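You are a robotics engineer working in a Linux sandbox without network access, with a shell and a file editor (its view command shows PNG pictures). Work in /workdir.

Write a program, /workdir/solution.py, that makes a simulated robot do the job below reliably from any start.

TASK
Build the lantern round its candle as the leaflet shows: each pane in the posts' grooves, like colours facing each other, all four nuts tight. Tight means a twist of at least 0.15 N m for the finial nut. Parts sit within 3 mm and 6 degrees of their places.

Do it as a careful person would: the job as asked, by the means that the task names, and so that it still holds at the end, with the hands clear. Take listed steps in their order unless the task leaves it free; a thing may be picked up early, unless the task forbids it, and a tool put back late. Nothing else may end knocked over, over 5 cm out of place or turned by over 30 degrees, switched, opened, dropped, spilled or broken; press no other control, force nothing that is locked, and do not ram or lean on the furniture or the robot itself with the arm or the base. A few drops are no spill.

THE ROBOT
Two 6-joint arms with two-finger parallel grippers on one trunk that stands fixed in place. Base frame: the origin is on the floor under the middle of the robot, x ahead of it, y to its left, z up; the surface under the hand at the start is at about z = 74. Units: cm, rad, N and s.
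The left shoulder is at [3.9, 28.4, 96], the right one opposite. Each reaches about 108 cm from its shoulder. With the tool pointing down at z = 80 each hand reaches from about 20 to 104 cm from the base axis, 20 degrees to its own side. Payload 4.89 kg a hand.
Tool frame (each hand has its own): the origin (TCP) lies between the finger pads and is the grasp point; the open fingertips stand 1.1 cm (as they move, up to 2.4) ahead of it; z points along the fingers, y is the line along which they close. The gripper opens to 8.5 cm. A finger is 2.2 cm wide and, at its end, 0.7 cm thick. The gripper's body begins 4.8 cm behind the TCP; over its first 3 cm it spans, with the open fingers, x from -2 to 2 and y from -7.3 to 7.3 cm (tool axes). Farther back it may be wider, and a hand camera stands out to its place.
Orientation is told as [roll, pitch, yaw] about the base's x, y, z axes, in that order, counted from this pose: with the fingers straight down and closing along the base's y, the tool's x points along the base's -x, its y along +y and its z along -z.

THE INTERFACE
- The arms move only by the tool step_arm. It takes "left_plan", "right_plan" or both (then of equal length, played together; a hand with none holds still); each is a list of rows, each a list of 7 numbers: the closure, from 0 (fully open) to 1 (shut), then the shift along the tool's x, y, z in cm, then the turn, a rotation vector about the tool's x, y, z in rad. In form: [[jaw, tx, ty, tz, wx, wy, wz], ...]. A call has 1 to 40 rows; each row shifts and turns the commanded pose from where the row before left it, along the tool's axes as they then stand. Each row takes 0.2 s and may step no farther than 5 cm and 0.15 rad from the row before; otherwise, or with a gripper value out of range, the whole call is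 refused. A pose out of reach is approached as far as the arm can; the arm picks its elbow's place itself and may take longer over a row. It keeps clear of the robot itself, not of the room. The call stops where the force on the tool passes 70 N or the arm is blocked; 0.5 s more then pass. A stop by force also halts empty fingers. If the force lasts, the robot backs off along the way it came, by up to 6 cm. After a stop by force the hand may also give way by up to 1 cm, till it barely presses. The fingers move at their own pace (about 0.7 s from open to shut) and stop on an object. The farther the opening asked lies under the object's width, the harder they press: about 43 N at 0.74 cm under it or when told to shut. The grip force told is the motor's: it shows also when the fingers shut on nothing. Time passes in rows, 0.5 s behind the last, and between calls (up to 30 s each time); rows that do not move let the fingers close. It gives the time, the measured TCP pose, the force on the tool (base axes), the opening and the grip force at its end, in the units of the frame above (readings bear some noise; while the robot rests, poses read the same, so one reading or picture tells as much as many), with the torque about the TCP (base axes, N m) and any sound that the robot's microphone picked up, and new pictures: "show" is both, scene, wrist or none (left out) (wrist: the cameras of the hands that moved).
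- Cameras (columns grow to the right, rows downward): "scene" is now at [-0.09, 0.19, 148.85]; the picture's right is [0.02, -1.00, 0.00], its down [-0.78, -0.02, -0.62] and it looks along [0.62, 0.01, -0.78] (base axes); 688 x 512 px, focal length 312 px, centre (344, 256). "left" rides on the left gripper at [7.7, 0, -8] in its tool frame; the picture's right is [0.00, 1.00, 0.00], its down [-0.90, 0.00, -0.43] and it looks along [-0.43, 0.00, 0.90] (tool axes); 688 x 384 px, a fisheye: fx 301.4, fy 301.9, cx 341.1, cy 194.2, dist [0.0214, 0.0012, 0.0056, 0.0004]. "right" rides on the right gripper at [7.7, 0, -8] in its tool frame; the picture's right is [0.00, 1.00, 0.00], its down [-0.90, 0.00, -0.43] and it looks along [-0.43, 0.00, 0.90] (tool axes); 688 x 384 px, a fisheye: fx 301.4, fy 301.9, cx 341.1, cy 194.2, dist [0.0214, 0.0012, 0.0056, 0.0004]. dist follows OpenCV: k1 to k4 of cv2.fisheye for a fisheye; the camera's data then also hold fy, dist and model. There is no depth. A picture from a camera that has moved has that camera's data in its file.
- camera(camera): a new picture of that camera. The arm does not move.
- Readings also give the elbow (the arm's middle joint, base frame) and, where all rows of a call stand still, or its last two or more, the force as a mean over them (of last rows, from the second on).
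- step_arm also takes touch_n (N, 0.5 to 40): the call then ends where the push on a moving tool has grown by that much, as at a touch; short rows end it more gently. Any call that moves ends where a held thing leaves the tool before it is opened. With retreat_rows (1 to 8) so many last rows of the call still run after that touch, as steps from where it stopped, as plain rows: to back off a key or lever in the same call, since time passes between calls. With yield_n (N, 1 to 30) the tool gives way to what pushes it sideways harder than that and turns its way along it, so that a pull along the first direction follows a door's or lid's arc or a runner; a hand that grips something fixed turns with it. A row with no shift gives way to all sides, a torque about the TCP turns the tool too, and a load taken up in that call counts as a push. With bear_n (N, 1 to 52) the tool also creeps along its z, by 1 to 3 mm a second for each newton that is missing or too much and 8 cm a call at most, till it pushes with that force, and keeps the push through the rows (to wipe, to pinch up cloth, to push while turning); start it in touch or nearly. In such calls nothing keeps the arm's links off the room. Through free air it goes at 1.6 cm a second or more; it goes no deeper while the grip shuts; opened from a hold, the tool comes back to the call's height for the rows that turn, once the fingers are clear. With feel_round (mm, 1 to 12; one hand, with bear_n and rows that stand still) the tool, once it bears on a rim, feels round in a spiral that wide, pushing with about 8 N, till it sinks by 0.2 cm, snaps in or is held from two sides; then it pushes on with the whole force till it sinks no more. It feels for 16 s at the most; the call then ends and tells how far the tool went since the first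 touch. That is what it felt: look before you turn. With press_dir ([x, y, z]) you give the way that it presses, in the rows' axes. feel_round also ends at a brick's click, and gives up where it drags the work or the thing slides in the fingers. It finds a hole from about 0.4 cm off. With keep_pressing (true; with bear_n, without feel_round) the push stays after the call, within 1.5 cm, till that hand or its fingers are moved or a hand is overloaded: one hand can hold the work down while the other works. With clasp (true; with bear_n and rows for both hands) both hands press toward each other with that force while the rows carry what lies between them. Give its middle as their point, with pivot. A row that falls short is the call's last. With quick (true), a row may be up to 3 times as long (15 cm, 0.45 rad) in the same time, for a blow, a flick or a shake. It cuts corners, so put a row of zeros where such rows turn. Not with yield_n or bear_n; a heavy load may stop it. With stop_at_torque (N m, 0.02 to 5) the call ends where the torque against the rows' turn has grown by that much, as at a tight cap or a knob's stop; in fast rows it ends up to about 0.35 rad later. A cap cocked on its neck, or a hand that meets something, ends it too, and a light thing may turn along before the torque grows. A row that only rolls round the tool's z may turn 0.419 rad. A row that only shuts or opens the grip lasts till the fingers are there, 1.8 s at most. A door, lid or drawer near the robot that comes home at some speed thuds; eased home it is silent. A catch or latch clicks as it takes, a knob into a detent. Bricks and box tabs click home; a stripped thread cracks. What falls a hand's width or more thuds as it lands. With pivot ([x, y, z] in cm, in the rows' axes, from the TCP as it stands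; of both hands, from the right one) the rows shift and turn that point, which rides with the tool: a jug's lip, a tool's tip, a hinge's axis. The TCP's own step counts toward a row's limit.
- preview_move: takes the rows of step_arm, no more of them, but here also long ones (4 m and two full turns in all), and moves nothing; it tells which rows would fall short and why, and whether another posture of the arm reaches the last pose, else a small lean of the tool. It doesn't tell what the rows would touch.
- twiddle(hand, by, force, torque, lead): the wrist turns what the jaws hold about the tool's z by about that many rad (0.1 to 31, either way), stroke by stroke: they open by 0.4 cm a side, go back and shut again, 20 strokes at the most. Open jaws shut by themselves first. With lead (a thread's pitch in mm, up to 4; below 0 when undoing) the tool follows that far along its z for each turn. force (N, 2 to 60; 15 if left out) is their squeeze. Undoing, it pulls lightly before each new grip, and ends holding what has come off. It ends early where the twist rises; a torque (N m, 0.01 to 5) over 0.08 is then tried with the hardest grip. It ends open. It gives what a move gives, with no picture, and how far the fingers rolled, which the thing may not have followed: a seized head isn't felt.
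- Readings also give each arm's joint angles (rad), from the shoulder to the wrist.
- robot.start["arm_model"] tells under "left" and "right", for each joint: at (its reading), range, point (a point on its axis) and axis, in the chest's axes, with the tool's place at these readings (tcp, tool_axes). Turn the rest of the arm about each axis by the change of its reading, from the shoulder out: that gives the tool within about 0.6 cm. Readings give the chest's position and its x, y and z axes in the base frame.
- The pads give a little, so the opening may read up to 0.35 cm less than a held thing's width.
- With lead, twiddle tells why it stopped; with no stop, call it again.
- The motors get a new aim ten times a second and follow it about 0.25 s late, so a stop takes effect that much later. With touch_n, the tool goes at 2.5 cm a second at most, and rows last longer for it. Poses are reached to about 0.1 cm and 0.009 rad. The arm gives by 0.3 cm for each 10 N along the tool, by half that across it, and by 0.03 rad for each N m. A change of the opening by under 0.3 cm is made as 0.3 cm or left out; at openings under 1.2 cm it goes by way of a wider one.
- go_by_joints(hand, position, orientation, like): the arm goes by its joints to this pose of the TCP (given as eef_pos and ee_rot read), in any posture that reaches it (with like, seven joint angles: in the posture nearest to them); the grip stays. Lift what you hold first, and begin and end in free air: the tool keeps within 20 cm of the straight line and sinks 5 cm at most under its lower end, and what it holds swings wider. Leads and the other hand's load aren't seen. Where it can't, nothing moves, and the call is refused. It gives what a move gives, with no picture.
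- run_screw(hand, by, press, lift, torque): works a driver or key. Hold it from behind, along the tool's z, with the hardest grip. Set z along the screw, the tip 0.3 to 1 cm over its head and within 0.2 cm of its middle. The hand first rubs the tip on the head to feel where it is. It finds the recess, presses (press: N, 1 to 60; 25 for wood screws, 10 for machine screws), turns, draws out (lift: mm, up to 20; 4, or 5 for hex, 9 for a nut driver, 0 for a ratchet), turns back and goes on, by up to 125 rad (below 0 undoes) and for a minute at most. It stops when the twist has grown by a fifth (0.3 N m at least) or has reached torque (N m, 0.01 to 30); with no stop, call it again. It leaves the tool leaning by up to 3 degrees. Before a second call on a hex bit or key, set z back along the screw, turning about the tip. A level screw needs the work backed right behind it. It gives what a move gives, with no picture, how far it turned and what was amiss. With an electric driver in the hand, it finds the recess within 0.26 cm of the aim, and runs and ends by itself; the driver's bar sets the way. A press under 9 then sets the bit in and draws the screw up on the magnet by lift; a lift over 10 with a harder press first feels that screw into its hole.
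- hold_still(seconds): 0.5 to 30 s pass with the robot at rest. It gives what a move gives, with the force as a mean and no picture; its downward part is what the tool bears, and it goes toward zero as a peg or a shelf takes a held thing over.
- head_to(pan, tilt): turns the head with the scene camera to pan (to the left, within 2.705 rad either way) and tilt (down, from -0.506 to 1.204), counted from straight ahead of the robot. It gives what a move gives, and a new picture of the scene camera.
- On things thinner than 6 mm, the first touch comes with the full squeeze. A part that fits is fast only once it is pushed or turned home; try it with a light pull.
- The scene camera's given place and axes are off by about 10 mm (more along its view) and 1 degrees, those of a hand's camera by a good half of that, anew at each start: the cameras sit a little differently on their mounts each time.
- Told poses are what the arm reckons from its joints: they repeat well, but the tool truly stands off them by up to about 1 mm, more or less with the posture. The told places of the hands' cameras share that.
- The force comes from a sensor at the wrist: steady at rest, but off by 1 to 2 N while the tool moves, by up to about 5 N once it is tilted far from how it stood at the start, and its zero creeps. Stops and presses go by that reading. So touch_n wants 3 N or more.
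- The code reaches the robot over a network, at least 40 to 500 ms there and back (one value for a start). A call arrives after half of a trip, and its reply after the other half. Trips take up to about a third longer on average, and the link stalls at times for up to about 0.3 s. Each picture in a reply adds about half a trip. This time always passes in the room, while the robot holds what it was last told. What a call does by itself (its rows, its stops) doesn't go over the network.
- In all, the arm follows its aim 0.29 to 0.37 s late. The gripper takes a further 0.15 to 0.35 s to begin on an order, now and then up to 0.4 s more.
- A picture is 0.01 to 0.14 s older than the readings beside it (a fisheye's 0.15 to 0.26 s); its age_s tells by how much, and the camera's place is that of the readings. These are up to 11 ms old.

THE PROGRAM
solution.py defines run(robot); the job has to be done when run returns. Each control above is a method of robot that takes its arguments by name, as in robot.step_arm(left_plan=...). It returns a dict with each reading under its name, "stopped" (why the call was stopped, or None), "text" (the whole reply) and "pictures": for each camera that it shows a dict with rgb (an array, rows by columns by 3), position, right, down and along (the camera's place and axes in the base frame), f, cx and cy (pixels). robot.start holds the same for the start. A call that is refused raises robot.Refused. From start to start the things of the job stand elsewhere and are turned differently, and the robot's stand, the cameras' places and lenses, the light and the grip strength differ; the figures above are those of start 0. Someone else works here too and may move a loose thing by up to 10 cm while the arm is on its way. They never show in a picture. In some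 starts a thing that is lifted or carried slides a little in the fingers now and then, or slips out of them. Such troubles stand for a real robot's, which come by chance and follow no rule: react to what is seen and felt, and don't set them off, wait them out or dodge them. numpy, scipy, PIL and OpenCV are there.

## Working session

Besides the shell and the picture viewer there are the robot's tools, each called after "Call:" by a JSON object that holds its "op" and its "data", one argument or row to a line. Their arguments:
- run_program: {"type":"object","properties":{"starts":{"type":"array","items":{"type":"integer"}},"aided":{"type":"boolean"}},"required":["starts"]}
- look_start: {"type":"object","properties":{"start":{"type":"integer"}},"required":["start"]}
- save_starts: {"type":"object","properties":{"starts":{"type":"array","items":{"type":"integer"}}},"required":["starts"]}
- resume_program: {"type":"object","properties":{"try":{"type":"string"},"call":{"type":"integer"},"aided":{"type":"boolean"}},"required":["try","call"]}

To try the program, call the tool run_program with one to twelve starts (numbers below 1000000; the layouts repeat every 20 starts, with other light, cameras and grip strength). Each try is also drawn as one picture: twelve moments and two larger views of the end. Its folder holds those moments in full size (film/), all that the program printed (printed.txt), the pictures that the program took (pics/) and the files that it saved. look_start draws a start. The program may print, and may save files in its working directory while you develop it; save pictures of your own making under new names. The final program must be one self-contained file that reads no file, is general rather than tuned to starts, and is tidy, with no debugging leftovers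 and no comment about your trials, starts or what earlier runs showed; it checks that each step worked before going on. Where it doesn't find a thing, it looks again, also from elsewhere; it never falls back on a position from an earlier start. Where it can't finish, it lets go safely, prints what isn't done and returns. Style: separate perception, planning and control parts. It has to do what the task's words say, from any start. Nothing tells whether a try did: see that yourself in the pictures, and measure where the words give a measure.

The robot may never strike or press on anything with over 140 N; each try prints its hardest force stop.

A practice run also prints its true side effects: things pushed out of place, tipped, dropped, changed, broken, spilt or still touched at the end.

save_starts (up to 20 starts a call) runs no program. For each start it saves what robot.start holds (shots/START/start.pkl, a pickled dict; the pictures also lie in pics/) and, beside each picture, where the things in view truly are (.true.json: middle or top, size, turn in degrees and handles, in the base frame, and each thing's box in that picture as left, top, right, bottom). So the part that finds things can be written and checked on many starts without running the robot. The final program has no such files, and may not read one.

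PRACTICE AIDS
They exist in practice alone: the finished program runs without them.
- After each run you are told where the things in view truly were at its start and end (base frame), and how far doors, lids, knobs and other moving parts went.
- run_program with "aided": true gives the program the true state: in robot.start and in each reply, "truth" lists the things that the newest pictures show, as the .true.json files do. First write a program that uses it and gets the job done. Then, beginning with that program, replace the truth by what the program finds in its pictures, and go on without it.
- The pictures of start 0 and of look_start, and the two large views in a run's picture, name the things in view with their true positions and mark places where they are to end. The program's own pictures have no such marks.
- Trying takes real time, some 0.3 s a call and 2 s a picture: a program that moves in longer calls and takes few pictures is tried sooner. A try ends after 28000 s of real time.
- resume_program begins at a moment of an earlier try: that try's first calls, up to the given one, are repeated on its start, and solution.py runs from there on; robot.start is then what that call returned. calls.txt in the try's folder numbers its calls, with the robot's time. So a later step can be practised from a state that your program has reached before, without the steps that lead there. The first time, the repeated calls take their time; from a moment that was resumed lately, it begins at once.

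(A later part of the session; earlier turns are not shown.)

```bash
cd /workdir && cat src/a_geometry.py src/b_fit.py
```

```text
"""Builds the leaded lantern: candle, posts, panes, roof and nuts, in the leaflet's order.

Units are cm, rad and N. A pose is a 4 x 4 matrix. A part's own frame has its
origin in the middle of its foot, with z up.
"""
from collections import Counter
from dataclasses import dataclass
from functools import cache
from itertools import product

import cv2
import numpy as np
from scipy.ndimage import gaussian_filter1d
from scipy.spatial.transform import Rotation

# =============================================================================
# The kit, the hand and geometry helpers
# =============================================================================

QUARTER = np.pi / 2
UP = np.array([0, 0, 1.0])

BASE_HALF, BASE_FLOOR, BASE_RIM = 6.9, 1.2, 1.1
RING_INNER, RING_OUTER, RING_TOP = 2.32, 2.61, 1.85
ROD_OFFSET, ROD_RADIUS, ROD_TOP = 5.2, 0.3, 13.4
CANDLE_RADIUS, CANDLE_HEIGHT = 2.2, 5.45
POST_HALF, POST_HEIGHT, BORE_RADIUS = 1.0, 11.0, 0.35
PANE_HALF, PANE_SKIN, PANE_HEIGHT, PANE_BEVEL = 4.5, 0.15, 10.8, 0.07
ROOF_HALF, ROOF_PLATE, ROOF_HOLE = 6.6, 0.3, 0.4
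DOME_RADIUS, DOME_BRIM = 3.55, 1.1
KNOB_RADIUS, KNOB_BRIM, KNOB_TOP = 1.8, 4.0, 4.2
NUT_RADIUS, NUT_COLLAR, NUT_HEIGHT = 1.3, 1.3, 2.2
BOARD_HALF, BOARD_TOP, PEG_TOP, PEG_OFFSET = 6.0, 1.4, 3.0, 3.3
RACK_HALF, RACK_FLOOR, RACK_TOP, RACK_SLOTS = (5.0, 8.0), 0.8, 3.4, (-6, -2, 2, 6)
LEAFLET_HALF, LEAFLET_DEPTH, LEAFLET_HEIGHT = 21.0, 19.3, 26.5

FULL_OPENING = 8.5
FINGERS_DOWN = np.diag([-1.0, 1.0, -1.0])


def pose(position=(0, 0, 0), axes=None):
    result = np.eye(4)
    result[:3, 3] = position
    if axes is not None:
        result[:3, :3] = axes
    return result


def rotation(vector):
    return cv2.Rodrigues(np.asarray(vector, float))[0]


def rotation_vector(axes):
    return Rotation.from_matrix(axes[:3, :3]).as_rotvec()


def upright(position, yaw=0.0):
    return pose(position, rotation([0, 0, yaw]))


def tool_pose(position, yaw=0.0, tilt=0.0):
    """Fingers down, turned by yaw, and leaning away from the hand's camera by tilt."""
    return pose(position, rotation([0, 0, yaw]) @ rotation([0, -tilt, 0]) @ FINGERS_DOWN)


def inverse(frame):
    return pose(-frame[:3, :3].T @ frame[:3, 3], frame[:3, :3].T)


def carry_points(frame, points):
    return np.asarray(points, float) @ frame[:3, :3].T + frame[:3, 3]


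def shifted(frame, offset):
    return pose(frame[:3, 3] + offset, frame[:3, :3])


def raised(frame, height):
    return shifted(frame, [0, 0, height])


def at_height(frame, z):
    return raised(frame, z - frame[2, 3])


def nudged(frame, step):
    """The frame shifted by step[:3] and turned by step[3:], both in its own axes."""
    return frame @ pose(step[:3], rotation(step[3:]))


def yaw_of(frame):
    """The turn about the vertical, read from the y axis so that it also suits a leaning tool."""
    return np.arctan2(-frame[0, 1], frame[1, 1])


def lean_of(frame):
    return np.arccos(min(1.0, abs(frame[2, 2])))


def wrapped(angle, period=2 * np.pi):
    return (angle + period / 2) % period - period / 2


def gap(first, second):
    """The distance between two frames, seen from above."""
    return float(np.hypot(*(first[:2, 3] - second[:2, 3])))


def corner_shift(first, second):
    """How far the farthest of the rods' places shifts between two frames."""
    rods = corners(ROD_OFFSET)
    return float(np.linalg.norm(carry_points(first, rods) - carry_points(second, rods), axis=1).max())


@dataclass
class Solid:
    """A block that stands on its frame, with its upright edges rounded by radius."""
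    frame: np.ndarray
    half: tuple
    height: float
    radius: float = 0.0

    def moved(self, frame):
        return Solid(frame @ self.frame, self.half, self.height, self.radius)

    def distance(self, points):
        """How far each point lies outside; below zero within."""
        local = carry_points(inverse(self.frame), points)
        flat = np.abs(local[..., :2]) - self.half
        side = np.linalg.norm(np.maximum(flat, 0), axis=-1) + np.minimum(flat.max(-1), 0) - self.radius
        end = np.abs(local[..., 2] - self.height / 2) - self.height / 2
        return np.hypot(np.maximum(side, 0), np.maximum(end, 0)) + np.minimum(np.maximum(side, end), 0)

    def hides(self, eye, points):
        """Which points lie behind the solid, seen from the eye."""
        back, half = inverse(self.frame @ pose([0, 0, self.height / 2])), np.add(self.half, 0.9 * self.radius)
        return crosses_box(carry_points(back, eye), carry_points(back, points), np.append(half, self.height / 2))

    def skin(self, spacing=0.7):
        """Points all over the surface."""
        spans = [(-half - self.radius, half + self.radius) for half in self.half] + [(0, self.height)]
        axes = [np.linspace(low, high, int(np.ceil((high - low) / spacing)) + 1) for low, high in spans]
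        points = np.stack(np.meshgrid(*axes, indexing="ij"), -1)
        outer = np.ones(points.shape[:3], bool)
        outer[1:-1, 1:-1, 1:-1] = False
        points = points[outer]
        core = np.clip(points[:, :2], np.negative(self.half), self.half)
        out = points[:, :2] - core
        points[:, :2] = core + out * np.minimum(1, self.radius / (np.linalg.norm(out, axis=1, keepdims=True) + 1e-9))
        return carry_points(self.frame, points)


def crosses_box(start, ends, half):
    """Whether each line from start to an end passes through the box of these half sizes round the origin."""
    way = ends - start
    way = np.where(np.abs(way) < 1e-9, 1e-9, way)
    first, second = (-half - start) / way, (half - start) / way
    enter, leave = np.minimum(first, second).max(-1), np.maximum(first, second).min(-1)
    return (enter < leave) & (enter < 1) & (leave > 0)


def block(half_x, half_y, height, foot=(0, 0, 0)):
    return Solid(pose(foot), (half_x, half_y), height)


def cylinder(radius, height, foot=(0, 0, 0)):
    return Solid(pose(foot), (0, 0), height, radius)


def corners(offset):
    return [(x * offset, y * offset, 0) for x, y in ((1, 1), (-1, 1), (-1, -1), (1, -1))]


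SHAPES = {
    "base": [block(BASE_HALF, BASE_HALF, BASE_FLOOR), *(cylinder(ROD_RADIUS, ROD_TOP, at) for at in corners(ROD_OFFSET))],
    "candle": [cylinder(CANDLE_RADIUS, CANDLE_HEIGHT)],
    "post": [block(POST_HALF, POST_HALF, POST_HEIGHT)],
    "pane": [block(PANE_HALF, PANE_SKIN, PANE_HEIGHT)],
    "roof": [block(ROOF_HALF, ROOF_HALF, ROOF_PLATE), cylinder(DOME_RADIUS, DOME_BRIM), cylinder(KNOB_RADIUS, KNOB_TOP)],
    "nut": [cylinder(NUT_RADIUS, NUT_HEIGHT)],
    "board": [block(BOARD_HALF, BOARD_HALF, BOARD_TOP), *(cylinder(ROD_RADIUS, PEG_TOP, at) for at in corners(PEG_OFFSET))],
    "rack": [block(*RACK_HALF, RACK_TOP)],
    "leaflet": [block(3, LEAFLET_HALF, np.hypot(LEAFLET_DEPTH, LEAFLET_HEIGHT), (3, 0, 0))
                .moved(pose(axes=rotation([0, np.arctan2(LEAFLET_DEPTH, LEAFLET_HEIGHT), 0])))],
}


@dataclass(eq=False)
class Thing:
    kind: str
    pose: np.ndarray
    colour: str = ""

    @property
    def name(self):
        return f"{self.colour} {self.kind}".strip()

    @property
    def solids(self):
        return [solid.moved(self.pose) for solid in SHAPES[self.kind]]

    @property
    def top(self):
        return max(solid.frame[2, 3] + solid.height for solid in self.solids)


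def fingertip(opening):
    """How far the fingertips stand ahead of the TCP."""
    return 1.1 + 5.4 * (np.sqrt(1 - ((opening / 2 - 0.5) / 5.715) ** 2) - 0.755)


def hand_boxes(opening):
    """The gripper as (middle, half sizes) boxes in the tool frame."""
    tip, half = fingertip(opening), opening / 2
    boxes = [((0, 0, -6.3), (2.0, 7.3 - 0.15 * (FULL_OPENING - opening), 1.5))]
    for side in (-1, 1):
        boxes.append(((0, side * (half + 0.4), tip - 1.0), (1.1, 0.4, 1.0)))
        boxes.append(((0, side * (half + 0.7), tip - 3.0), (1.15, 0.7, 1.0)))
        boxes.append(((0, side * (half + 1.9), (tip - 8.6) / 2), (1.9, 1.6, (tip + 1.0) / 2)))
    return [(np.array(middle, float), np.array(size)) for middle, size in boxes]


_PITCH = np.radians(25.5)
NOMINAL_MOUNT = pose([7.7, 0, -8], np.array([[0, 1, 0],
                                             [-np.cos(_PITCH), 0, -np.sin(_PITCH)],
                                             [-np.sin(_PITCH), 0, np.cos(_PITCH)]]).T)
from a_geometry import *
# =============================================================================
# Perception: cameras and the fitting of edge models
# =============================================================================

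IMAGE_CIRCLE = 330


class View:
    """A picture of a hand's fisheye camera, with the poses of tool and camera."""

    def __init__(self, picture, tcp, mount, opening):
        self.rgb = picture["rgb"].astype(np.float32)
        self.focal = np.array([picture["f"], picture["fy"]])
        self.centre = np.array([picture["cx"], picture["cy"]])
        self.dist = picture["dist"]
        left, _, right = np.linalg.svd(np.column_stack([picture[k] for k in ("right", "down", "along")]))
        self.tool = pose(tcp, left @ right @ NOMINAL_MOUNT[:3, :3].T)
        self.camera = self.tool @ mount
        self.opening = opening
        self.load = []              # solids in the hand that block the view
        self.wood = None            # the table's tint in this camera

    @property
    def eye(self):
        return self.camera[:3, 3]

    def _bend(self, angle):
        return 1 + sum(k * angle ** (2 * n + 2) for n, k in enumerate(self.dist))

    def pixels(self, local):
        """Where points, given in the camera's frame, show in the picture."""
        radius = np.maximum(np.hypot(local[..., 0], local[..., 1]), 1e-9)
        angle = np.minimum(np.arctan2(radius, local[..., 2]), 1.6)
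        return local[..., :2] * (angle * self._bend(angle) / radius)[..., None] * self.focal + self.centre

    def project(self, points):
        return self.pixels(carry_points(inverse(self.camera), points))

    def rays(self, pixels):
        flat = (np.asarray(pixels, float) - self.centre) / self.focal
        bent = angle = np.maximum(np.linalg.norm(flat, axis=-1), 1e-9)
        for _ in range(6):
            angle = bent / self._bend(np.minimum(angle, 1.4))
        local = np.concatenate([flat * (np.sin(angle) / bent)[..., None], np.cos(angle)[..., None]], -1)
        return local @ self.camera[:3, :3].T

    def sees(self, points):
        """Which points are in the picture and not behind the hand's own fingers or load."""
        pixels, (rows, columns) = self.project(points), self.rgb.shape[:2]
        seen = ((pixels > 4) & (pixels < [columns - 4, rows - 4])).all(-1)
        seen &= np.linalg.norm(pixels - self.centre, axis=-1) < IMAGE_CIRCLE
        back = inverse(self.tool)
        eye, ends = carry_points(back, self.eye), carry_points(back, points)
        for middle, half in hand_boxes(self.opening):
            seen &= ~crosses_box(eye - middle, ends - middle, half + 0.06)
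        for solid in self.load:
            seen &= ~solid.hides(self.eye, points)
        return seen

    def colours(self, pixels):
        return resample(self.rgb, pixels)


def resample(image, pixels):
    grid = np.asarray(pixels, np.float32).reshape(len(pixels), -1, 2)
    values = cv2.remap(image, grid, None, cv2.INTER_CUBIC, borderMode=cv2.BORDER_REPLICATE)
    return values.reshape(np.shape(pixels)[:-1] + image.shape[2:])


GAMMA = 2.2

# How an edge's inner side differs from its outer side, as a direction in RGB.
ANY = np.zeros(3)
DARKER = -np.array([0.75, 0.6, 0.28])
BRASSY = np.array([0.75, 0.55, -0.37])
LESS_BLUE = np.array([0.3, 0.0, -0.95])
YELLOW = np.array([0.41, 0.41, -0.82])
PALER = np.array([0.1, 0.4, 0.9])
AMBER = np.array([0.7, 0.0, -0.7])
VIOLET = np.array([0.2, -0.8, 0.57])


class Edges:
    """Points along a part's edges: place, direction, outward side, contrast and name of each."""

    def __init__(self):
        self.rows, self.names = np.zeros((0, 4, 3)), np.zeros(0, "U8")

    def add(self, name, points, along, outward, contrast):
        self.rows = np.concatenate([self.rows, np.stack(np.broadcast_arrays(points, along, outward, contrast), 1)])
        self.names = np.concatenate([self.names, [name] * len(points)])

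    def line(self, name, start, end, outward, contrast, spacing, margin=0.12):
        start, end = np.array(start, float), np.array(end, float)
        length = np.linalg.norm(end - start)
        steps = np.linspace(margin, length - margin, max(2, round(length / spacing)))[:, None]
        along = (end - start) / length
        self.add(name, start + steps * along, along, np.array(outward, float), contrast)

    def circle(self, name, middle, radius, contrast, count, eye=None, facing=None):
        """With facing 1 or -1, only the arc that is turned to the eye or away from it."""
        angles = np.linspace(0, 2 * np.pi, count, endpoint=False)
        outward = np.stack([np.cos(angles), np.sin(angles), 0 * angles], 1)
        if facing:
            outward = outward[facing * (outward @ (eye - middle) - radius) > 0]
        self.add(name, middle + radius * outward, np.cross([0, 0, 1], outward), outward, contrast)

    def flanks(self, name, radius, low, high, eye, contrast, spacing):
        """The two outlines of an upright cylinder."""
        distance = np.hypot(*eye[:2])
        if distance > 1.5 * radius:
            for side in (-1, 1):
                angle = np.arctan2(eye[1], eye[0]) + side * np.arccos(radius / distance)
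                out = np.array([np.cos(angle), np.sin(angle), 0])
                self.line(name, radius * out + [0, 0, low], radius * out + [0, 0, high], out, contrast, spacing)


def box_sides(half_x, half_y):
    """For each side of an upright box: its normal, its direction, its distance and its half length."""
    for quarter in range(4):
        axes = rotation([0, 0, quarter * QUARTER])
        depth, half = (half_x, half_y) if quarter % 2 == 0 else (half_y, half_x)
        yield axes[:, 0], axes[:, 1], depth, half


def box_flanks(edges, half_x, half_y, low, high, eye, contrast, spacing):
    """The upright edges of a box that bound it against what lies behind."""
    for x in (-half_x, half_x):
        for y in (-half_y, half_y):
            if ((eye[0] - x) * x > 0) != ((eye[1] - y) * y > 0):
                out = np.cross([0, 0, 1], eye - [x, y, 0])
                out *= np.sign(out @ [x, y, 0]) / np.linalg.norm(out)
                edges.line("flank", [x, y, low], [x, y, high], out, contrast, spacing)


def base_edges(eye):
    edges = Edges()
    for out, along, depth, half in box_sides(BASE_HALF, BASE_HALF):
        if eye @ out < depth + 0.3:
            middle = out * depth + UP * BASE_RIM
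            edges.line("plate", middle - along * half, middle + along * half, out, DARKER, 0.55, 0.6)
    edges.circle("ring", UP * RING_TOP, RING_OUTER, BRASSY, 48, eye, -1)
    edges.circle("ring", UP * RING_TOP, RING_INNER, -BRASSY, 48, eye, 1)
    return edges


def candle_edges(eye):
    edges = Edges()
    edges.circle("top", UP * CANDLE_HEIGHT, CANDLE_RADIUS, PALER, 48, eye, -1)
    edges.circle("brim", UP * CANDLE_HEIGHT, CANDLE_RADIUS, ANY, 48, eye, 1)
    edges.flanks("flank", CANDLE_RADIUS, 1.0, CANDLE_HEIGHT, eye, ANY, 0.4)
    return edges


def post_edges(eye):
    edges = Edges()
    edges.circle("bore", UP * POST_HEIGHT, BORE_RADIUS, DARKER, 20)
    for out, along, depth, half in box_sides(POST_HALF, POST_HALF):
        for side in (-1, 1):
            start, end = out * depth + side * along * 0.2, out * depth + side * along * half
            edges.line("top", start + UP * POST_HEIGHT, end + UP * POST_HEIGHT, out, ANY, 0.16)
            if eye @ out > depth + 1:
                edges.line("foot", start, end, out, ANY, 0.16)
    box_flanks(edges, POST_HALF, POST_HALF, 0.2, POST_HEIGHT - 0.2, eye, ANY, 0.45)
    return edges


def pane_edges(eye, tint):
    edges = Edges()
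    for out, along, depth, half in box_sides(PANE_HALF - PANE_BEVEL, PANE_SKIN):
        start, end = out * depth - along * half, out * depth + along * half
        name, spacing, margin = ("side", 0.4, 0.2) if half > 1 else ("end", 0.02, 0.12)
        faces_eye = eye @ out > depth + 0.5
        edges.line(name, start + UP * PANE_HEIGHT, end + UP * PANE_HEIGHT, out, ANY if faces_eye else tint, spacing, margin)
        if faces_eye:
            edges.line("foot", start, end, out, tint, spacing, margin)
    box_flanks(edges, PANE_HALF, PANE_SKIN, 0.2, PANE_HEIGHT - 0.2, eye, tint, 0.5)
    return edges


def roof_edges(eye):
    edges = Edges()
    for out, along, depth, half in box_sides(ROOF_HALF, ROOF_HALF):
        middle = out * depth + UP * (ROOF_PLATE if eye @ out < depth else 0)
        edges.line("plate", middle - along * half, middle + along * half, out, DARKER, 0.45, 0.4)
    edges.circle("dome", UP * DOME_BRIM, DOME_RADIUS, -DARKER, 48, eye, 1)
    edges.circle("knob", UP * KNOB_BRIM, KNOB_RADIUS, BRASSY, 32, eye, -1)
    return edges


def nut_edges(eye):
    edges = Edges()
    edges.circle("foot", UP * 0, NUT_RADIUS, LESS_BLUE, 60, eye, 1)
    edges.circle("collar", UP * NUT_COLLAR, NUT_RADIUS, YELLOW, 60, eye, -1)
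    return edges


def find_steps(view, pixels, normals, contrasts, reach):
    """For each pixel, the offset along its normal to the nearest fitting step in colour, and its strength."""
    offsets = np.arange(-reach - 2, reach + 2.01, 0.25)
    sideways = normals[:, ::-1] * [-1, 1]
    grid = (pixels[:, None, None] + offsets[:, None, None] * normals[:, None, None]
            + np.array([-1.2, 0, 1.2])[:, None] * sideways[:, None, None])
    profiles = np.maximum(view.colours(grid).mean(2), 0) + 1
    if reach < 2:                                   # a lens blurs light, not pixel values
        level = profiles.mean(1, keepdims=True)
        profiles = level * (profiles / level) ** GAMMA / GAMMA
    fall = -4 * gaussian_filter1d(profiles, 2.8, axis=1, order=1, mode="nearest")
    slope = np.where(contrasts.any(1)[:, None], np.einsum("nsc,nc->ns", fall, contrasts),
                     np.linalg.norm(fall, axis=2))
    peaks = (slope >= np.roll(slope, 1, 1)) & (slope > np.roll(slope, -1, 1)) & (np.abs(offsets) <= reach)
    merit = np.sqrt(np.maximum(slope, 0)) * peaks * np.exp(-0.5 * (offsets / (reach + 0.5)) ** 2)
    rows, best = np.arange(len(pixels)), np.clip(merit.argmax(1), 2, len(offsets) - 3)
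    before, top, after = (slope[rows, best + step] for step in (-2, 0, 2))
    fine = np.clip(0.5 * (before - after) / np.minimum(before - 2 * top + after, -1e-6), -1, 1)
    return offsets[best] + 0.5 * fine, np.where(merit[rows, best] > 0, top, 0)


@dataclass
class Fit:
    """A fitted pose, and for each point that was in view its edge's name and whether it was met."""
    pose: np.ndarray
    mount_step: np.ndarray
    names: np.ndarray
    met: np.ndarray

    def share(self, *names):
        chosen = np.isin(self.names, names) if names else np.ones(len(self.met), bool)
        return float(self.met[chosen].mean()) if chosen.sum() >= 2 else 0.0


def match_edges(view, camera, place, model, reach, hidden):
    """Model points with the pixels at which their edges show, the edges' normals and their strength."""
    local = inverse(camera) @ place
    edges = model(inverse(local)[:3, 3])
    world = carry_points(place, edges.rows[:, 0])
    keep = view.sees(world)
    if hidden:
        keep &= ~hidden(view, world)
    points, along, outward, contrasts = edges.rows[keep].transpose(1, 0, 2)
    if not len(points):
        return points, np.zeros((0, 2)), np.zeros((0, 2)), np.zeros(0), edges.names[keep]
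    pixels, ahead, outside = (view.pixels(carry_points(local, points + 0.01 * way)) for way in (0, along, outward))
    normals = (ahead - pixels)[:, ::-1] * [-1, 1]
    normals *= np.where(((outside - pixels) * normals).sum(1) < 0, -1, 1)[:, None]
    normals /= np.linalg.norm(normals, axis=1, keepdims=True) + 1e-12
    offsets, strength = find_steps(view, pixels, normals, contrasts, reach)
    return points, pixels + offsets[:, None] * normals, normals, strength, edges.names[keep]


def fit_edges(views, model, start, spread, reaches=(6, 3, 1.5, 1.5), mount_spread=(0,) * 6, hidden=None,
              pivot=(0, 0, 0)):
    """Moves a model from its start pose until its edges lie on those in the views.

    spread tells how far each shift and turn about the pivot may be off (0 holds it);
    mount_spread does the same for the camera on its hand.
    """
    spread = np.array([*spread, *mount_spread], float)
    free, step = np.flatnonzero(spread), np.zeros(12)

    def poses(step):
        place = nudged(start @ pose(pivot), step[:6]) @ inverse(pose(pivot))
        return place, [nudged(view.camera, step[6:]) for view in views]

    def misses(step):
        place, cameras = poses(step)
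        return np.concatenate([
            ((view.pixels(carry_points(inverse(camera) @ place, points)) - pixels) * normals).sum(1)
            for view, camera, (points, pixels, normals, _, _) in zip(views, cameras, matches)])

    for reach in reaches:
        place, cameras = poses(step)
        matches = [match_edges(view, camera, place, model, reach, hidden) for view, camera in zip(views, cameras)]
        strength = np.concatenate([match[3] for match in matches])
        trust = np.clip((strength - 1.5) / 8, 0, 1) / 0.5 ** 2
        for softness in (0.6 * reach, 0.3 * reach, 0.25 * reach):
            miss = misses(step)
            slopes = np.stack([(misses(step + 1e-4 * np.eye(12)[n]) - miss) / 1e-4 for n in free], 1)
            weighted = slopes.T * trust / (1 + (miss / softness) ** 2)
            prior = 1 / spread[free] ** 2
            step[free] -= np.linalg.solve(weighted @ slopes + np.diag(prior), weighted @ miss + prior * step[free])
    met = (np.abs(misses(step)) < 1.3) & (strength > 2.5)
    return Fit(poses(step)[0], step[6:], np.concatenate([match[4] for match in matches]), met)


def calibrate(views, base):
    """The base's pose and the camera's true mount, from one hand's views of the base."""
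    fit = fit_edges(views, base_edges, base, (2, 2, 0.15, 0, 0, 0.1), (16, 10, 5, 2.5, 1.5, 1.5),
                    mount_spread=(0.6, 0.6, 0.6, 0.015, 0.015, 0.015))
    return fit, nudged(inverse(views[0].tool) @ views[0].camera, fit.mount_step)
```

```bash
cd /workdir && tail -40 runs/020_start11/log.txt | cut -c1-220; echo; cat runs/020_start11/printed.txt | tail -40 | cut -c1-220
```

```text
      resurvey 0.7943361188486536 [ 0.023 -0.018  0.     0.     0.    -0.001]
board 0.84
rack 0.76
posts [0.0, 0.0, 0.0, 0.0]
pane amber 0.0 -0.6; pane amber 0.0 -0.8; pane amber 0.02 0.3; pane amber 0.01 0.7; nut 0.77; 
      stock [('leaflet', 84.0, -5.2), ('board', 72.5, 18.0), ('rack', 75.2, -22.2), ('nut', 52.0, -3.2)]
   [view 102 t=1159 look_over]      standing nut: 0.93 [ 0.095 -0.032  0.   ]
   t=1158.9 right nut from [52.095 -3.282] yaw -0.0 tilt 0.0 to [ 5.2 -5.2 12.5]
   [view 103 t=1165 pick_up]      standing nut: 0.58 [0.008 0.061 0.   ]
Looking again: the nut isn't where it was seen.
      resurvey 0.782825484764543 [ 0.01   0.016  0.     0.     0.    -0.001]
board 0.84
rack 0.76
posts [0.0, 0.0, 0.0, 0.0]
pane amber 0.01 0.2; pane amber 0.02 -0.8; pane amber 0.02 -0.5; pane amber 0.03 0.6; nut 0.82; 
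      stock [('leaflet', 84.0, -5.2), ('board', 72.5, 17.8), ('rack', 75.2, -22.0), ('nut', 52.0, -3.2)]
   [view 116 t=1236 look_over]      standing nut: 0.92 [ 0.116 -0.053  0.   ]
   t=1235.5 right nut from [52.116 -3.303] yaw -0.0 tilt 0.0 to [ 5.2 -5.2 12.5]
   [view 117 t=1243 pick_up]      standing nut: 0.55 [-0.023  0.057  0.   ]
Looking again: the nut isn't where it was seen.
      resurvey 0.8233284529038556 [ 0.011 -0.028  0.     0.     0.    -0.002]
board 0.84
rack 0.77
posts [0.0, 0.0, 0.0, 0.0]
pane amber 0.01 -0.4; pane amber 0.02 -0.3; pane amber 0.02 -0.8; pane violet 0.0 0.3; nut 0.79; 
      stock [('leaflet', 84.0, -5.0), ('board', 72.5, 18.0), ('rack', 75.2, -22.2), ('nut', 52.0, -3.2)]
   [view 130 t=1310 look_over]      standing nut: 0.93 [ 0.113 -0.029  0.   ]
   t=1310.3 right nut from [52.113 -3.279] yaw -0.0 tilt 0.0 to [ 5.2 -5.2 12.5]
   [view 131 t=1316 pick_up]      standing nut: 0.62 [0.005 0.032 0.   ]
Looking again: the nut isn't where it was seen.
      resurvey 0.7989810097267254 [ 0.031 -0.017  0.     0.     0.    -0.   ]
board 0.84
rack 0.76
posts [0.0, 0.0, 0.0, 0.0]
pane amber 0.0 -0.6; pane amber 0.0 0.5; pane amber 0.03 0.4; pane amber 0.01 0.7; nut 0.76; 
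      stock [('leaflet', 84.0, -5.2), ('board', 72.5, 18.0), ('rack', 75.2, -22.2), ('nut', 52.0, -3.2)]
   [view 144 t=1381 look_over]      standing nut: 0.97 [ 0.085 -0.027  0.   ]
   t=1381.2 right nut from [52.085 -3.277] yaw -0.0 tilt 0.0 to [ 5.2 -5.2 12.5]
   [view 145 t=1387 pick_up]      standing nut: 0.52 [0.005 0.012 0.   ]
Stopping: the nut isn't where it was seen. Not done: nut.

Looking again: the nut isn't where it was seen.
Looking again: the nut isn't where it was seen.
Looking again: the nut isn't where it was seen.
Looking again: the nut isn't where it was seen.
Stopping: the nut isn't where it was seen. Not done: nut.
```

```bash
cd /workdir && grep -n "located\|SLID\|Looking" runs/020_*/log.txt | cut -c1-190
```

```text
runs/020_start10/log.txt:18:   [view 28 t=161 locate_lantern]   [view 29 t=166 locate_lantern]   [view 30 t=170 locate_lantern]      located right: 358 0.93 [-0.002 -0.028  0.001] False
runs/020_start10/log.txt:55:   [view 47 t=362 locate_lantern]   [view 48 t=367 locate_lantern]   [view 49 t=372 locate_lantern]      located left: 1411 0.86 [ 0.001 -0.038  0.004] False
runs/020_start10/log.txt:72:   [view 57 t=461 locate_lantern]   [view 58 t=466 locate_lantern]   [view 59 t=471 locate_lantern]      located right: 1258 0.78 [-0.055 -0.    -0.004] True
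runs/020_start10/log.txt:91:   [view 69 t=557 locate_lantern]   [view 70 t=562 locate_lantern]   [view 71 t=567 locate_lantern]      located right: 988 0.77 [ 0.016 -0.016  0.001] False
runs/020_start10/log.txt:99:   [view 76 t=613 locate_lantern]   [view 77 t=618 locate_lantern]   [view 78 t=623 locate_lantern]      located left: 547 0.83 [ 0.006 -0.025 -0.   ] False
runs/020_start10/log.txt:103:Looking again: the nut isn't where it was seen.
runs/020_start11/log.txt:18:   [view 28 t=164 locate_lantern]   [view 29 t=169 locate_lantern]   [view 30 t=174 locate_lantern]      located right: 330 0.93 [ 0.017 -0.019  0.001] False
runs/020_start11/log.txt:55:   [view 47 t=368 locate_lantern]   [view 48 t=373 locate_lantern]   [view 49 t=378 locate_lantern]      located left: 1384 0.84 [ 0.034  0.002 -0.   ] False
runs/020_start11/log.txt:64:   [view 53 t=439 locate_lantern]   [view 54 t=444 locate_lantern]   [view 55 t=448 locate_lantern]      located right: 1371 0.73 [ 0.017 -0.028 -0.001] True
runs/020_start11/log.txt:91:   [view 69 t=570 locate_lantern]   [view 70 t=575 locate_lantern]   [view 71 t=580 locate_lantern]      located right: 971 0.81 [0.038 0.01  0.001] False
runs/020_start11/log.txt:99:   [view 76 t=623 locate_lantern]   [view 77 t=628 locate_lantern]   [view 78 t=633 locate_lantern]      located left: 518 0.82 [-0.012  0.044 -0.   ] False
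runs/020_start11/log.txt:157:Looking again: the nut isn't where it was seen.
runs/020_start11/log.txt:167:Looking again: the nut isn't where it was seen.
runs/020_start11/log.txt:177:Looking again: the nut isn't where it was seen.
runs/020_start11/log.txt:187:Looking again: the nut isn't where it was seen.
runs/020_start13/log.txt:18:   [view 28 t=187 locate_lantern]   [view 29 t=192 locate_lantern]   [view 30 t=198 locate_lantern]      located right: 308 0.93 [-0.006  0.     0.   ] False
runs/020_start13/log.txt:80:   [view 60 t=574 locate_lantern]   [view 61 t=579 locate_lantern]   [view 62 t=585 locate_lantern]      located right: 1403 0.84 [ 0.008  0.    -0.004] False
runs/020_start13/log.txt:97:   [view 70 t=678 locate_lantern]   [view 71 t=683 locate_lantern]   [view 72 t=689 locate_lantern]      located right: 1270 0.76 [ 0.006 -0.007 -0.001] True
runs/020_start13/log.txt:108:   [view 77 t=756 locate_lantern]   [view 78 t=761 locate_lantern]   [view 79 t=766 locate_lantern]      located right: 1178 0.72 [-0.004  0.005 -0.   ] True
runs/020_start13/log.txt:119:   [view 84 t=831 locate_lantern]   [view 85 t=837 locate_lantern]   [view 86 t=844 locate_lantern]      located right: 1069 0.72 [0.012 0.009 0.   ] True
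runs/020_start13/log.txt:122:   [view 88 t=856 locate_lantern]   [view 89 t=861 locate_lantern]   [view 90 t=867 locate_lantern]      located right: 972 0.75 [-0.016  0.007  0.   ] False
runs/020_start13/log.txt:130:   [view 95 t=914 locate_lantern]   [view 96 t=919 locate_lantern]   [view 97 t=924 locate_lantern]      located right: 487 0.84 [ 0.032  0.006 -0.001] False
runs/020_start3/log.txt:18:   [view 28 t=185 locate_lantern]   [view 29 t=190 locate_lantern]   [view 30 t=196 locate_lantern]      located right: 310 0.96 [ 0.017 -0.009 -0.   ] False
runs/020_start3/log.txt:55:   [view 47 t=405 locate_lantern]   [view 48 t=411 locate_lantern]   [view 49 t=416 locate_lantern]      located left: 1406 0.82 [ 0.013  0.018 -0.003] False
runs/020_start3/log.txt:80:   [view 61 t=559 locate_lantern]   [view 62 t=565 locate_lantern]   [view 63 t=570 locate_lantern]      located right: 1185 0.77 [-0.048 -0.024  0.004] True
runs/020_start3/log.txt:91:   [view 69 t=625 locate_lantern]   [view 70 t=630 locate_lantern]   [view 71 t=636 locate_lantern]      located right: 983 0.81 [ 0.012 -0.001 -0.   ] False
runs/020_start3/log.txt:95:Looking again: the roof isn't where it was seen.
runs/020_start3/log.txt:107:      SLID roof: 0.81 [-0.059  0.03   0.047 -0.002  0.001 -0.001]
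runs/020_start3/log.txt:111:   [view 90 t=770 locate_lantern]   [view 91 t=775 locate_lantern]   [view 92 t=781 locate_lantern]      located left: 477 0.83 [-0.01  -0.038 -0.001] False
runs/020_start4/log.txt:18:   [view 28 t=171 locate_lantern]   [view 29 t=176 locate_lantern]   [view 30 t=181 locate_lantern]      located right: 358 0.96 [-0.009 -0.013 -0.   ] False
runs/020_start4/log.txt:59:   [view 49 t=379 locate_lantern]   [view 50 t=384 locate_lantern]   [view 51 t=389 locate_lantern]      located left: 1414 0.82 [0.015 0.013 0.005] False
runs/020_start4/log.txt:92:   [view 68 t=559 locate_lantern]   [view 69 t=564 locate_lantern]   [view 70 t=569 locate_lantern]      located right: 998 0.83 [ 0.006  0.045 -0.   ] False
runs/020_start4/log.txt:100:   [view 75 t=615 locate_lantern]   [view 76 t=620 locate_lantern]   [view 77 t=625 locate_lantern]      located left: 464 0.78 [-0.014 -0.027  0.   ] False
runs/020_start5/log.txt:18:   [view 28 t=190 locate_lantern]   [view 29 t=195 locate_lantern]   [view 30 t=201 locate_lantern]      located right: 330 0.94 [0.003 0.01  0.   ] False
runs/020_start5/log.txt:51:      SLID post: 0.98 [ 0.005 -0.019  0.326  0.006  0.006  0.   ]
runs/020_start5/log.txt:57:   [view 48 t=401 locate_lantern]   [view 49 t=408 locate_lantern]   [view 50 t=413 locate_lantern]      located left: 1405 0.89 [0.004 0.004 0.001] False
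runs/020_start5/log.txt:67:Looking again: the amber pane doesn't go all the way down.
runs/020_start5/log.txt:107:   [view 82 t=744 locate_lantern]   [view 83 t=749 locate_lantern]   [view 84 t=754 locate_lantern]      located right: 949 0.87 [0.002 0.017 0.003] False
runs/020_start5/log.txt:115:   [view 89 t=806 locate_lantern]   [view 90 t=811 locate_lantern]   [view 91 t=817 locate_lantern]      located left: 506 0.87 [ 0.005 -0.024  0.   ] False
runs/020_start8/log.txt:14:Looking again: the candle isn't where it was seen.
runs/020_start8/log.txt:29:   [view 42 t=245 locate_lantern]   [view 43 t=250 locate_lantern]   [view 44 t=256 locate_lantern]      located left: 306 0.93 [0.019 0.017 0.   ] False
runs/020_start8/log.txt:62:      SLID post: 0.96 [-0.07  -0.037  0.298  0.001  0.005 -0.001]
runs/020_start8/log.txt:68:   [view 62 t=444 locate_lantern]   [view 63 t=449 locate_lantern]   [view 64 t=454 locate_lantern]      located left: 1432 0.81 [ 0.001 -0.016  0.008] False
runs/020_start8/log.txt:85:   [view 72 t=549 locate_lantern]   [view 73 t=554 locate_lantern]   [view 74 t=559 locate_lantern]      located right: 1262 0.82 [-0.016  0.008  0.002] True
runs/020_start8/log.txt:104:   [view 83 t=659 locate_lantern]   [view 84 t=664 locate_lantern]   [view 85 t=669 locate_lantern]      located right: 1069 0.77 [-0.003  0.016  0.   ] True
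runs/020_start8/log.txt:107:   [view 87 t=679 locate_lantern]   [view 88 t=686 locate_lantern]   [view 89 t=691 locate_lantern]      located right: 996 0.80 [-0.008 -0.011  0.002] False
runs/020_start8/log.txt:115:   [view 94 t=736 locate_lantern]   [view 95 t=741 locate_lantern]   [view 96 t=746 locate_lantern]      located left: 535 0.87 [ 0.014  0.018 -0.001] False
runs/020_start8/log.txt:173:Looking again: the nut left the left hand.
runs/020_start9/log.txt:18:   [view 28 t=164 locate_lantern]   [view 29 t=169 locate_lantern]   [view 30 t=174 locate_lantern]      located right: 360 0.96 [-0.014  0.014 -0.   ] False
runs/020_start9/log.txt:61:   [view 50 t=378 locate_lantern]   [view 51 t=382 locate_lantern]   [view 52 t=387 locate_lantern]      located left: 1441 0.86 [ 0.025 -0.009  0.003] False
runs/020_start9/log.txt:94:   [view 68 t=560 locate_lantern]   [view 69 t=565 locate_lantern]   [view 70 t=570 locate_lantern]      located right: 1090 0.76 [ 0.022  0.    -0.003] True
runs/020_start9/log.txt:97:   [view 72 t=581 locate_lantern]   [view 73 t=586 locate_lantern]   [view 74 t=591 locate_lantern]      located right: 995 0.80 [-0.002  0.008  0.   ] False
runs/020_start9/log.txt:105:   [view 79 t=634 locate_lantern]   [view 80 t=640 locate_lantern]   [view 81 t=645 locate_lantern]      located left: 465 0.86 [-0.007 -0.026  0.   ] False
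```

```bash
cd /workdir && sed -n 1,14p runs/020_start8/log.txt | cut -c1-200; echo ----10; sed -n 98,116p runs/020_start10/log.txt | cut -c1-200; echo ---3; sed -n 90,112p runs/020_start3/log.txt | cut -c1-200; echo ---13; sed -n 18,80p runs/020_start13/log.txt | cut -c1-200
```

```text
base 0.74
roof 0.74
      calibration right 0.9567949725058916 [66.035  7.456 74.052  0.     0.    -0.001] [-0.233  0.317  0.185  0.012  0.001 -0.008]
      calibration left 0.9683794466403162 [65.984  7.468 74.062  0.     0.     0.   ] [ 0.273  0.054 -1.193 -0.003  0.002  0.002]
board 0.78
roof 0.78
rack 0.58
posts [0.87, 0.67, 0.71, 0.91]
pane violet 0.98 0.1; 0.0; pane violet 0.98 0.0; 0.1; pane amber 0.97 0.1; 0.2; pane amber 0.97 -0.3; 0.4; candle 0.85; nut 0.82; nut 0.82; nut 0.81; nut 0.77; 
      stock [('leaflet', 85.5, 6.0), ('board', 72.2, 32.8), ('roof', 44.8, 32.8), ('rack', 74.2, -12.0), ('post', 75.0, 36.5), ('post', 68.5, 35.5), ('post', 69.5, 29.0), ('post', 76.0, 30.0), ('viole
   [view 24 t=131 look_over]      standing candle: 1.00 [-0.012 -0.111  0.   ]
   t=131.1 left candle from [52.488 20.389] yaw -0.0 tilt 0.0 to [0.  0.  1.2]
   [view 25 t=136 pick_up]      standing candle: 0.19 [-0.532 -0.346  0.   ]
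Looking again: the candle isn't where it was seen.
----10
      seated [ 0.031  0.107 -0.002]
   [view 76 t=613 locate_lantern]   [view 77 t=618 locate_lantern]   [view 78 t=623 locate_lantern]      located left: 547 0.83 [ 0.006 -0.025 -0.   ] False
   [view 79 t=636 look_over]      standing nut: 0.92 [0.128 0.007 0.   ]
   t=635.9 right nut from [ 79.628 -19.243] yaw -0.26 tilt 0.0 to [ 5.2  5.2 12.5]
   [view 80 t=641 pick_up]      standing nut: 0.00 [ 0.131 -0.222  0.   ]
Looking again: the nut isn't where it was seen.
      resurvey 0.8144420131291028 [ 0.    -0.006  0.     0.     0.    -0.001]
board 0.82
rack 0.73
posts [0.0, 0.0, 0.08, 0.0]
pane amber 0.01 0.0; pane amber 0.01 -0.2; pane amber 0.01 0.5; pane violet 0.04 0.8; nut 0.81; nut 0.8; nut 0.78; nut 0.78; 
      stock [('leaflet', 85.5, -2.2), ('board', 73.8, 13.2), ('rack', 68.5, -21.5), ('nut', 64.5, -34.2), ('nut', 82.2, -14.2), ('nut', 70.2, -38.0), ('nut', 52.5, -0.2)]
   [view 93 t=704 look_over]      standing nut: 1.00 [ 0.032 -0.081  0.   ]
   t=703.8 right nut from [ 82.282 -14.331] yaw -0.0 tilt 0.0 to [ 5.2  5.2 12.5]
   [view 94 t=708 pick_up]      standing nut: 1.00 [-0.015  0.043  0.   ]
   [view 95 t=723 line_up]      held nut: 0.90 [0.01  0.076]
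      lantern: 159 0.86 [-0.01  -0.089  0.008]
      nut touch [71.193  2.686 87.138]
      stroke 5.21 [71.2   2.69 89.68] [2.6 1.5 3.2] -0.01 2.4 None
---3
      seated [ 0.     0.071 -0.002]
   [view 69 t=625 locate_lantern]   [view 70 t=630 locate_lantern]   [view 71 t=636 locate_lantern]      located right: 983 0.81 [ 0.012 -0.001 -0.   ] False
   [view 72 t=649 look_over]      standing roof: 1.00 [0.048 0.133 0.016]
   t=649.1 left roof from [54.034 12.138] yaw 0.12 tilt 0.0 to [ 0.   0.  12.2]
   [view 73 t=654 pick_up]      standing roof: 0.24 [-0.656  0.305 -0.05 ]
Looking again: the roof isn't where it was seen.
      resurvey 0.817450495049505 [ 0.008  0.048  0.     0.     0.    -0.001]
roof 0.79
board 0.75
rack 0.74
posts [0.0, 0.0, 0.0, 0.0]
pane violet 0.0 0.8; pane amber 0.08 0.8; pane amber 0.07 0.1; pane amber 0.03 0.4; nut 0.79; nut 0.79; nut 0.78; nut 0.75; 
      stock [('leaflet', 94.5, 8.5), ('roof', 48.5, 9.8), ('board', 76.8, 21.0), ('rack', 84.2, -21.0), ('nut', 57.0, -23.5), ('nut', 63.2, -11.5), ('nut', 65.8, -24.0), ('nut', 71.0, -15.5)]
   [view 86 t=729 look_over]      standing roof: 1.00 [0.11  0.165 0.024]
   t=729.2 left roof from [48.592  9.925] yaw 0.13 tilt 0.0 to [ 0.   0.  12.2]
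   [view 87 t=734 pick_up]      standing roof: 0.98 [ 0.019  0.04  -0.001]
   [view 88 t=749 line_up]      held roof: 0.80 [-0.053  0.032  0.043 -0.002 -0.    -0.001]
      SLID roof: 0.81 [-0.059  0.03   0.047 -0.002  0.001 -0.001]
      lantern: 69 0.94 [0.062 0.111 0.004]
   [view 89 t=763 confirm]      standing roof: 0.89 [0.026 0.011 0.004]
      seated [0.026 0.011 0.004]
   [view 90 t=770 locate_lantern]   [view 91 t=775 locate_lantern]   [view 92 t=781 locate_lantern]      located left: 477 0.83 [-0.01  -0.038 -0.001] False
   [view 93 t=794 look_over]      standing nut: 1.00 [ 0.035 -0.162  0.   ]
---13
   [view 28 t=187 locate_lantern]   [view 29 t=192 locate_lantern]   [view 30 t=198 locate_lantern]      located right: 308 0.93 [-0.006  0.     0.   ] False
   [view 31 t=207 look_over]      standing nut: 1.00 [0.193 0.082 0.   ]
   t=207.4 right nut from [ 92.943 -13.668] yaw 0.52 tilt 0.0 to [-23.05   -2.519   0.   ]
   [view 32 t=212 pick_up]      standing nut: 1.00 [0.021 0.039 0.   ]
   [view 33 t=238 confirm]      standing nut: 1.00 [0.002 0.016 0.   ]
   [view 34 t=255 look_over]      standing post: 1.00 [ 0.263 -0.057  0.002]
      grooves 0.78
   t=255.0 left post from [90.978 18.802] yaw -1.62 tilt 0.2 to [-5.2  5.2  1.2]
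   [view 35 t=261 pick_up]      standing post: 1.00 [-0.024  0.016 -0.004]
   [view 36 t=276 line_up]      held post: 0.97 [-0.016 -0.031  0.02  -0.001 -0.001  0.001]
      lantern: 76 0.82 [-0.002 -0.08  -0.001]
      lowered 6 0.0030865965242696802 [-2.45 -0.18  6.06]
   [view 37 t=300 confirm]      standing post: 0.84 [-0.054 -0.06  -0.007]
      seated [-0.054 -0.06  -0.007]
   [view 38 t=307 look_over]      standing post: 1.00 [ 0.305 -0.038  0.002]
      grooves 0.61
   t=306.8 left post from [90.675 12.228] yaw -0.05 tilt 0.35 to [5.2 5.2 1.2]
   [view 39 t=311 pick_up]      standing post: 0.92 [ 0.003 -0.026  0.001]
   [view 40 t=325 line_up]      held post: 0.94 [-0.028 -0.007  0.002 -0.004 -0.003  0.002]
      lantern: 183 0.90 [ 0.028  0.023 -0.001]
      lowered 6 -0.017356053744308042 [-2.44 -0.14  5.41]
   [view 41 t=349 confirm]      standing post: 0.83 [-0.091 -0.074  0.128]
      seated [-0.091 -0.074  0.128]
   [view 42 t=365 look_over]      standing post: 0.93 [ 0.189 -0.141 -0.115]
      grooves 0.1
   [view 43 t=370 look_over]      standing post: 0.90 [ 0.     0.027 -0.019]
      grooves 0.42
   t=370.4 right post from [86.133 -2.108] yaw 1.57 tilt 0.2 to [5.2 5.2 1.2]
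   [view 44 t=375 pick_up]      standing post: 0.93 [-0.022  0.008  0.006]
   [view 45 t=387 line_up]      held post: 0.97 [ 0.005  0.04   0.054  0.    -0.003 -0.002]
      lantern: 199 0.93 [-0.011  0.028 -0.005]
      lowered 6 0.02384178292733452 [ 0.4 -0.3  0.6]
   [view 46 t=406 confirm]      standing post: 0.94 [-0.006  0.056 -0.001]
      seated [-0.006  0.056 -0.001]
   [view 47 t=419 look_over]      standing post: 1.00 [ 0.265 -0.036 -0.005]
      grooves 0.67
   t=419.1 left post from [84.39  19.168] yaw -1.63 tilt 0.2 to [-5.2 -5.2  1.2]
   [view 48 t=424 pick_up]      standing post: 1.00 [0.002 0.026 0.001]
   [view 49 t=441 line_up]      held post: 0.94 [-0.029 -0.025  0.014 -0.002  0.001  0.001]
      lantern: 288 0.77 [-0.073 -0.066 -0.011]
      lowered 6 -0.026954609372481286 [ 0.3 -0.2  1.3]
   [view 50 t=461 confirm]      standing post: 0.96 [-0.103 -0.02   0.009]
      seated [-0.103 -0.02   0.009]
   [view 51 t=468 look_over]      standing post: 1.00 [ 0.284 -0.042 -0.016]
      grooves 0.13
   [view 52 t=476 look_over]      standing post: 0.97 [-0.008  0.035  0.014]
      grooves 0.18
   [view 53 t=482 look_over]      standing post: 0.97 [ 0.04  -0.023 -0.003]
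      grooves 0.45
   t=482.5 left post from [84.073 12.538] yaw -0.06 tilt 0.0 to [-26.796   7.733   0.   ]
   [view 54 t=489 pick_up]      standing post: 0.99 [-0.044  0.038  0.008]
   [view 55 t=514 confirm]      standing post: 0.99 [-0.022 -0.094 -0.   ]
      seated [-0.022 -0.094 -0.   ]
   [view 56 t=528 look_over]      standing post: 1.00 [-0.138  0.038  0.005]
      grooves 0.61
   t=528.5 right post from [54.09   0.194] yaw -1.57 tilt 0.0 to [ 5.2 -5.2  1.2]
   [view 57 t=532 pick_up]      standing post: 1.00 [ 0.009 -0.011  0.002]
   [view 58 t=549 line_up]      held post: 0.93 [-0.013  0.066  0.036  0.012 -0.001 -0.001]
      lantern: 456 0.90 [-0.022 -0.031 -0.009]
      lowered 6 0.044089857612959804 [-0.52 -0.43  5.05]
   [view 59 t=569 confirm]      standing post: 0.89 [ 0.02  -0.066 -0.001]
      seated [ 0.02  -0.066 -0.001]
   [view 60 t=574 locate_lantern]   [view 61 t=579 locate_lantern]   [view 62 t=585 locate_lantern]      located right: 1403 0.84 [ 0.008  0.    -0.004] False
```

```bash
cd /workdir && sed -n 56,135p runs/020_start5/log.txt | cut -c1-200; wc -l runs/020_start5/log.txt
```

```text
      seated [-0.031  0.067 -0.008]
   [view 48 t=401 locate_lantern]   [view 49 t=408 locate_lantern]   [view 50 t=413 locate_lantern]      located left: 1405 0.89 [0.004 0.004 0.001] False
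   [view 51 t=428 look_over]      standing amber pane: 0.95 [-0.133  0.126 -0.021]
   t=428.0 right amber pane from [ 79.385 -22.285] yaw 0.5 tilt 0.0 to [ 5.2 -0.   1.2]
   [view 52 t=432 pick_up]      standing amber pane: 0.99 [ 0.003 -0.    -0.002]
   [view 53 t=447 line_up]      held amber pane: 0.96 [-0.009 -0.023 -0.013  0.004  0.007  0.002]
      lantern: 454 0.85 [ 0.044 -0.058 -0.001]
      lowered 6 0.6800000898023484 [ 1.1 -1.2  1.3]
      lowered 9 0.6700000898023433 [ 1.3 -1.1  1.1]
      lowered 12 0.6700000898023433 [ 1.  -0.7  1.3]
      putting back
Looking again: the amber pane doesn't go all the way down.
      resurvey 0.8261772853185596 [ 0.035 -0.039  0.     0.     0.    -0.001]
board 0.84
roof 0.69
rack 0.66
posts [0.0, 0.0, 0.0, 0.0]
pane violet 0.98 0.0; -0.2; pane violet 0.97 0.1; -0.1; pane amber 1.0 -0.2; 0.0; pane amber 0.99 -0.1; 0.1; nut 0.82; nut 0.8; nut 0.79; nut 0.78; 
      stock [('leaflet', 95.8, -4.5), ('board', 85.2, 23.2), ('roof', 57.2, 20.0), ('rack', 80.5, -24.0), ('violet pane', 83.3, -29.3), ('violet pane', 81.4, -25.7), ('amber pane', 79.6, -22.4), ('amb
   [view 66 t=564 look_over]      standing amber pane: 0.96 [-0.061  0.27  -0.017]
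   t=563.6 right amber pane from [ 79.412 -22.238] yaw 0.51 tilt 0.0 to [ 5.2 -0.   1.2]
   [view 67 t=569 pick_up]      standing amber pane: 1.00 [-0.017  0.018 -0.003]
   [view 68 t=583 line_up]      held amber pane: 0.98 [-0.01  -0.003  0.01   0.005 -0.008  0.   ]
      lantern: 457 0.89 [ 0.02  -0.011 -0.   ]
      lowered 6 9.641069375732059e-05 [ 0.3 -1.   1.6]
   [view 69 t=605 confirm]      standing amber pane: 1.00 [-0.    -0.02  -0.006]
      seated [-0.    -0.02  -0.006]
   [view 70 t=611 look_over]      standing amber pane: 0.97 [-0.1    0.149 -0.024]
   t=610.7 right amber pane from [ 77.475 -18.761] yaw 0.5 tilt 0.0 to [-5.2  0.   1.2]
   [view 71 t=614 pick_up]      standing amber pane: 1.00 [-0.013 -0.007  0.001]
   [view 72 t=628 line_up]      held amber pane: 1.00 [-0.038 -0.003  0.006  0.003 -0.009  0.001]
      lantern: 418 0.83 [ 0.014  0.022 -0.   ]
      lowered 6 -0.03006109173814764 [ 0.5 -1.2  1.4]
   [view 73 t=649 confirm]      standing amber pane: 1.00 [-0.    -0.026 -0.001]
      seated [-0.    -0.026 -0.001]
   [view 74 t=655 look_over]      standing violet pane: 0.95 [-0.075  0.038 -0.024]
   t=654.9 right violet pane from [ 83.243 -29.301] yaw 0.5 tilt 0.0 to [0.  5.2 1.2]
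   [view 75 t=658 pick_up]      standing violet pane: 0.99 [ 0.028 -0.009  0.001]
   [view 76 t=673 line_up]      held violet pane: 0.98 [ 0.032  0.002  0.021  0.005 -0.006 -0.   ]
      lantern: 398 0.85 [0.015 0.032 0.   ]
      lowered 6 -0.010235869543876674 [-0.09 -1.58  6.8 ]
   [view 77 t=694 confirm]      standing violet pane: 1.00 [ 0.    -0.004  0.001]
      seated [ 0.    -0.004  0.001]
   [view 78 t=699 look_over]      standing violet pane: 0.99 [-0.101 -0.063 -0.024]
   t=699.3 right violet pane from [ 81.307 -25.8  ] yaw 0.5 tilt 0.0 to [-0.  -5.2  1.2]
   [view 79 t=703 pick_up]      standing violet pane: 1.00 [0.015 0.009 0.   ]
   [view 80 t=716 line_up]      held violet pane: 1.00 [-0.02   0.006  0.015  0.004 -0.01  -0.002]
      lantern: 361 0.83 [ 0.019 -0.014  0.003]
      lowered 6 -4.1991488757275874e-05 [ 1.1 -0.9  1.8]
   [view 81 t=739 confirm]      standing violet pane: 1.00 [ 0.    -0.041  0.001]
      seated [ 0.    -0.041  0.001]
   [view 82 t=744 locate_lantern]   [view 83 t=749 locate_lantern]   [view 84 t=754 locate_lantern]      located right: 949 0.87 [0.002 0.017 0.003] False
   [view 85 t=769 look_over]      standing roof: 1.00 [-0.142  0.123  0.029]
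   t=769.1 left roof from [57.17 20.17] yaw 0.4 tilt 0.0 to [ 0.   0.  12.2]
   [view 86 t=774 pick_up]      standing roof: 0.99 [-0.007  0.026  0.   ]
   [view 87 t=789 line_up]      held roof: 0.98 [-0.035 -0.026  0.032 -0.008  0.001  0.   ]
      lantern: 0 0.00 [0. 0. 0.]
   [view 88 t=799 confirm]      standing roof: 1.00 [-0.045 -0.072 -0.004]
      seated [-0.045 -0.072 -0.004]
   [view 89 t=806 locate_lantern]   [view 90 t=811 locate_lantern]   [view 91 t=817 locate_lantern]      located left: 506 0.87 [ 0.005 -0.024  0.   ] False
   [view 92 t=833 look_over]      standing nut: 1.00 [ 0.179 -0.054  0.   ]
   t=832.8 right nut from [89.179 -4.554] yaw 3.14 tilt 0.0 to [ 5.2  5.2 12.5]
   [view 93 t=840 pick_up]      standing nut: 1.00 [-0.132 -0.     0.   ]
   [view 94 t=852 line_up]      held nut: 0.84 [-0.061  0.008]
      lantern: 159 0.83 [-0.034  0.049  0.002]
      nut touch [81.322  2.707 87.212]
      stroke 5.21 [81.31  2.75 89.72] [-2.7  0.8  1.7] 0.04 2.6 None
      pull True [81.31  2.75 89.72] [ 0.1  0.  -0.3]
      seated [0. 0. 0.]
      stroke 5.2 [81.27  2.77 89.22] [0.7 1.5 2.5] 0.03 2.39 None
      stroke 5.21 [81.31  2.73 89.16] [0.6 1.6 1.6] 0.04 2.6 None
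      stroke 5.2 [81.31  2.75 89.18] [ 0.4  1.8 -0.3] 0.03 2.39 None
      stroke 5.21 [81.34  2.79 89.16] [2.3 1.6 0.7] 0.03 2.56 None
      stroke 5.21 [81.32  2.78 89.22] [0.4 1.5 1.4] 0.03 2.39 None
      stroke 5.2 [81.32  2.75 89.21] [2.  1.6 1.5] 0.04 2.6 None
      stroke 2.27 [81.25  2.67 89.27] [-0.1  0.1  0.3] -0.19 2.56 stopped in row 8 (right hand): the torque grew by the amount asked; the commanded pose is now the measured one
      tighten 0.2      tighten 0.19      tighten 0.19      tighten 0.13      tighten 0.13      tighten 0.08      tighten 0.07      tighten 0.03      tighten 0.0      tighten -0.05      tighten -0.09  
      turned 38.703
   [view 95 t=1000 look_over]      standing nut: 1.00 [0.14  0.028 0.   ]
   t=999.8 left nut from [71.89  14.278] yaw -0.0 tilt 0.0 to [-5.2 -5.2 12.5]
199 runs/020_start5/log.txt
```

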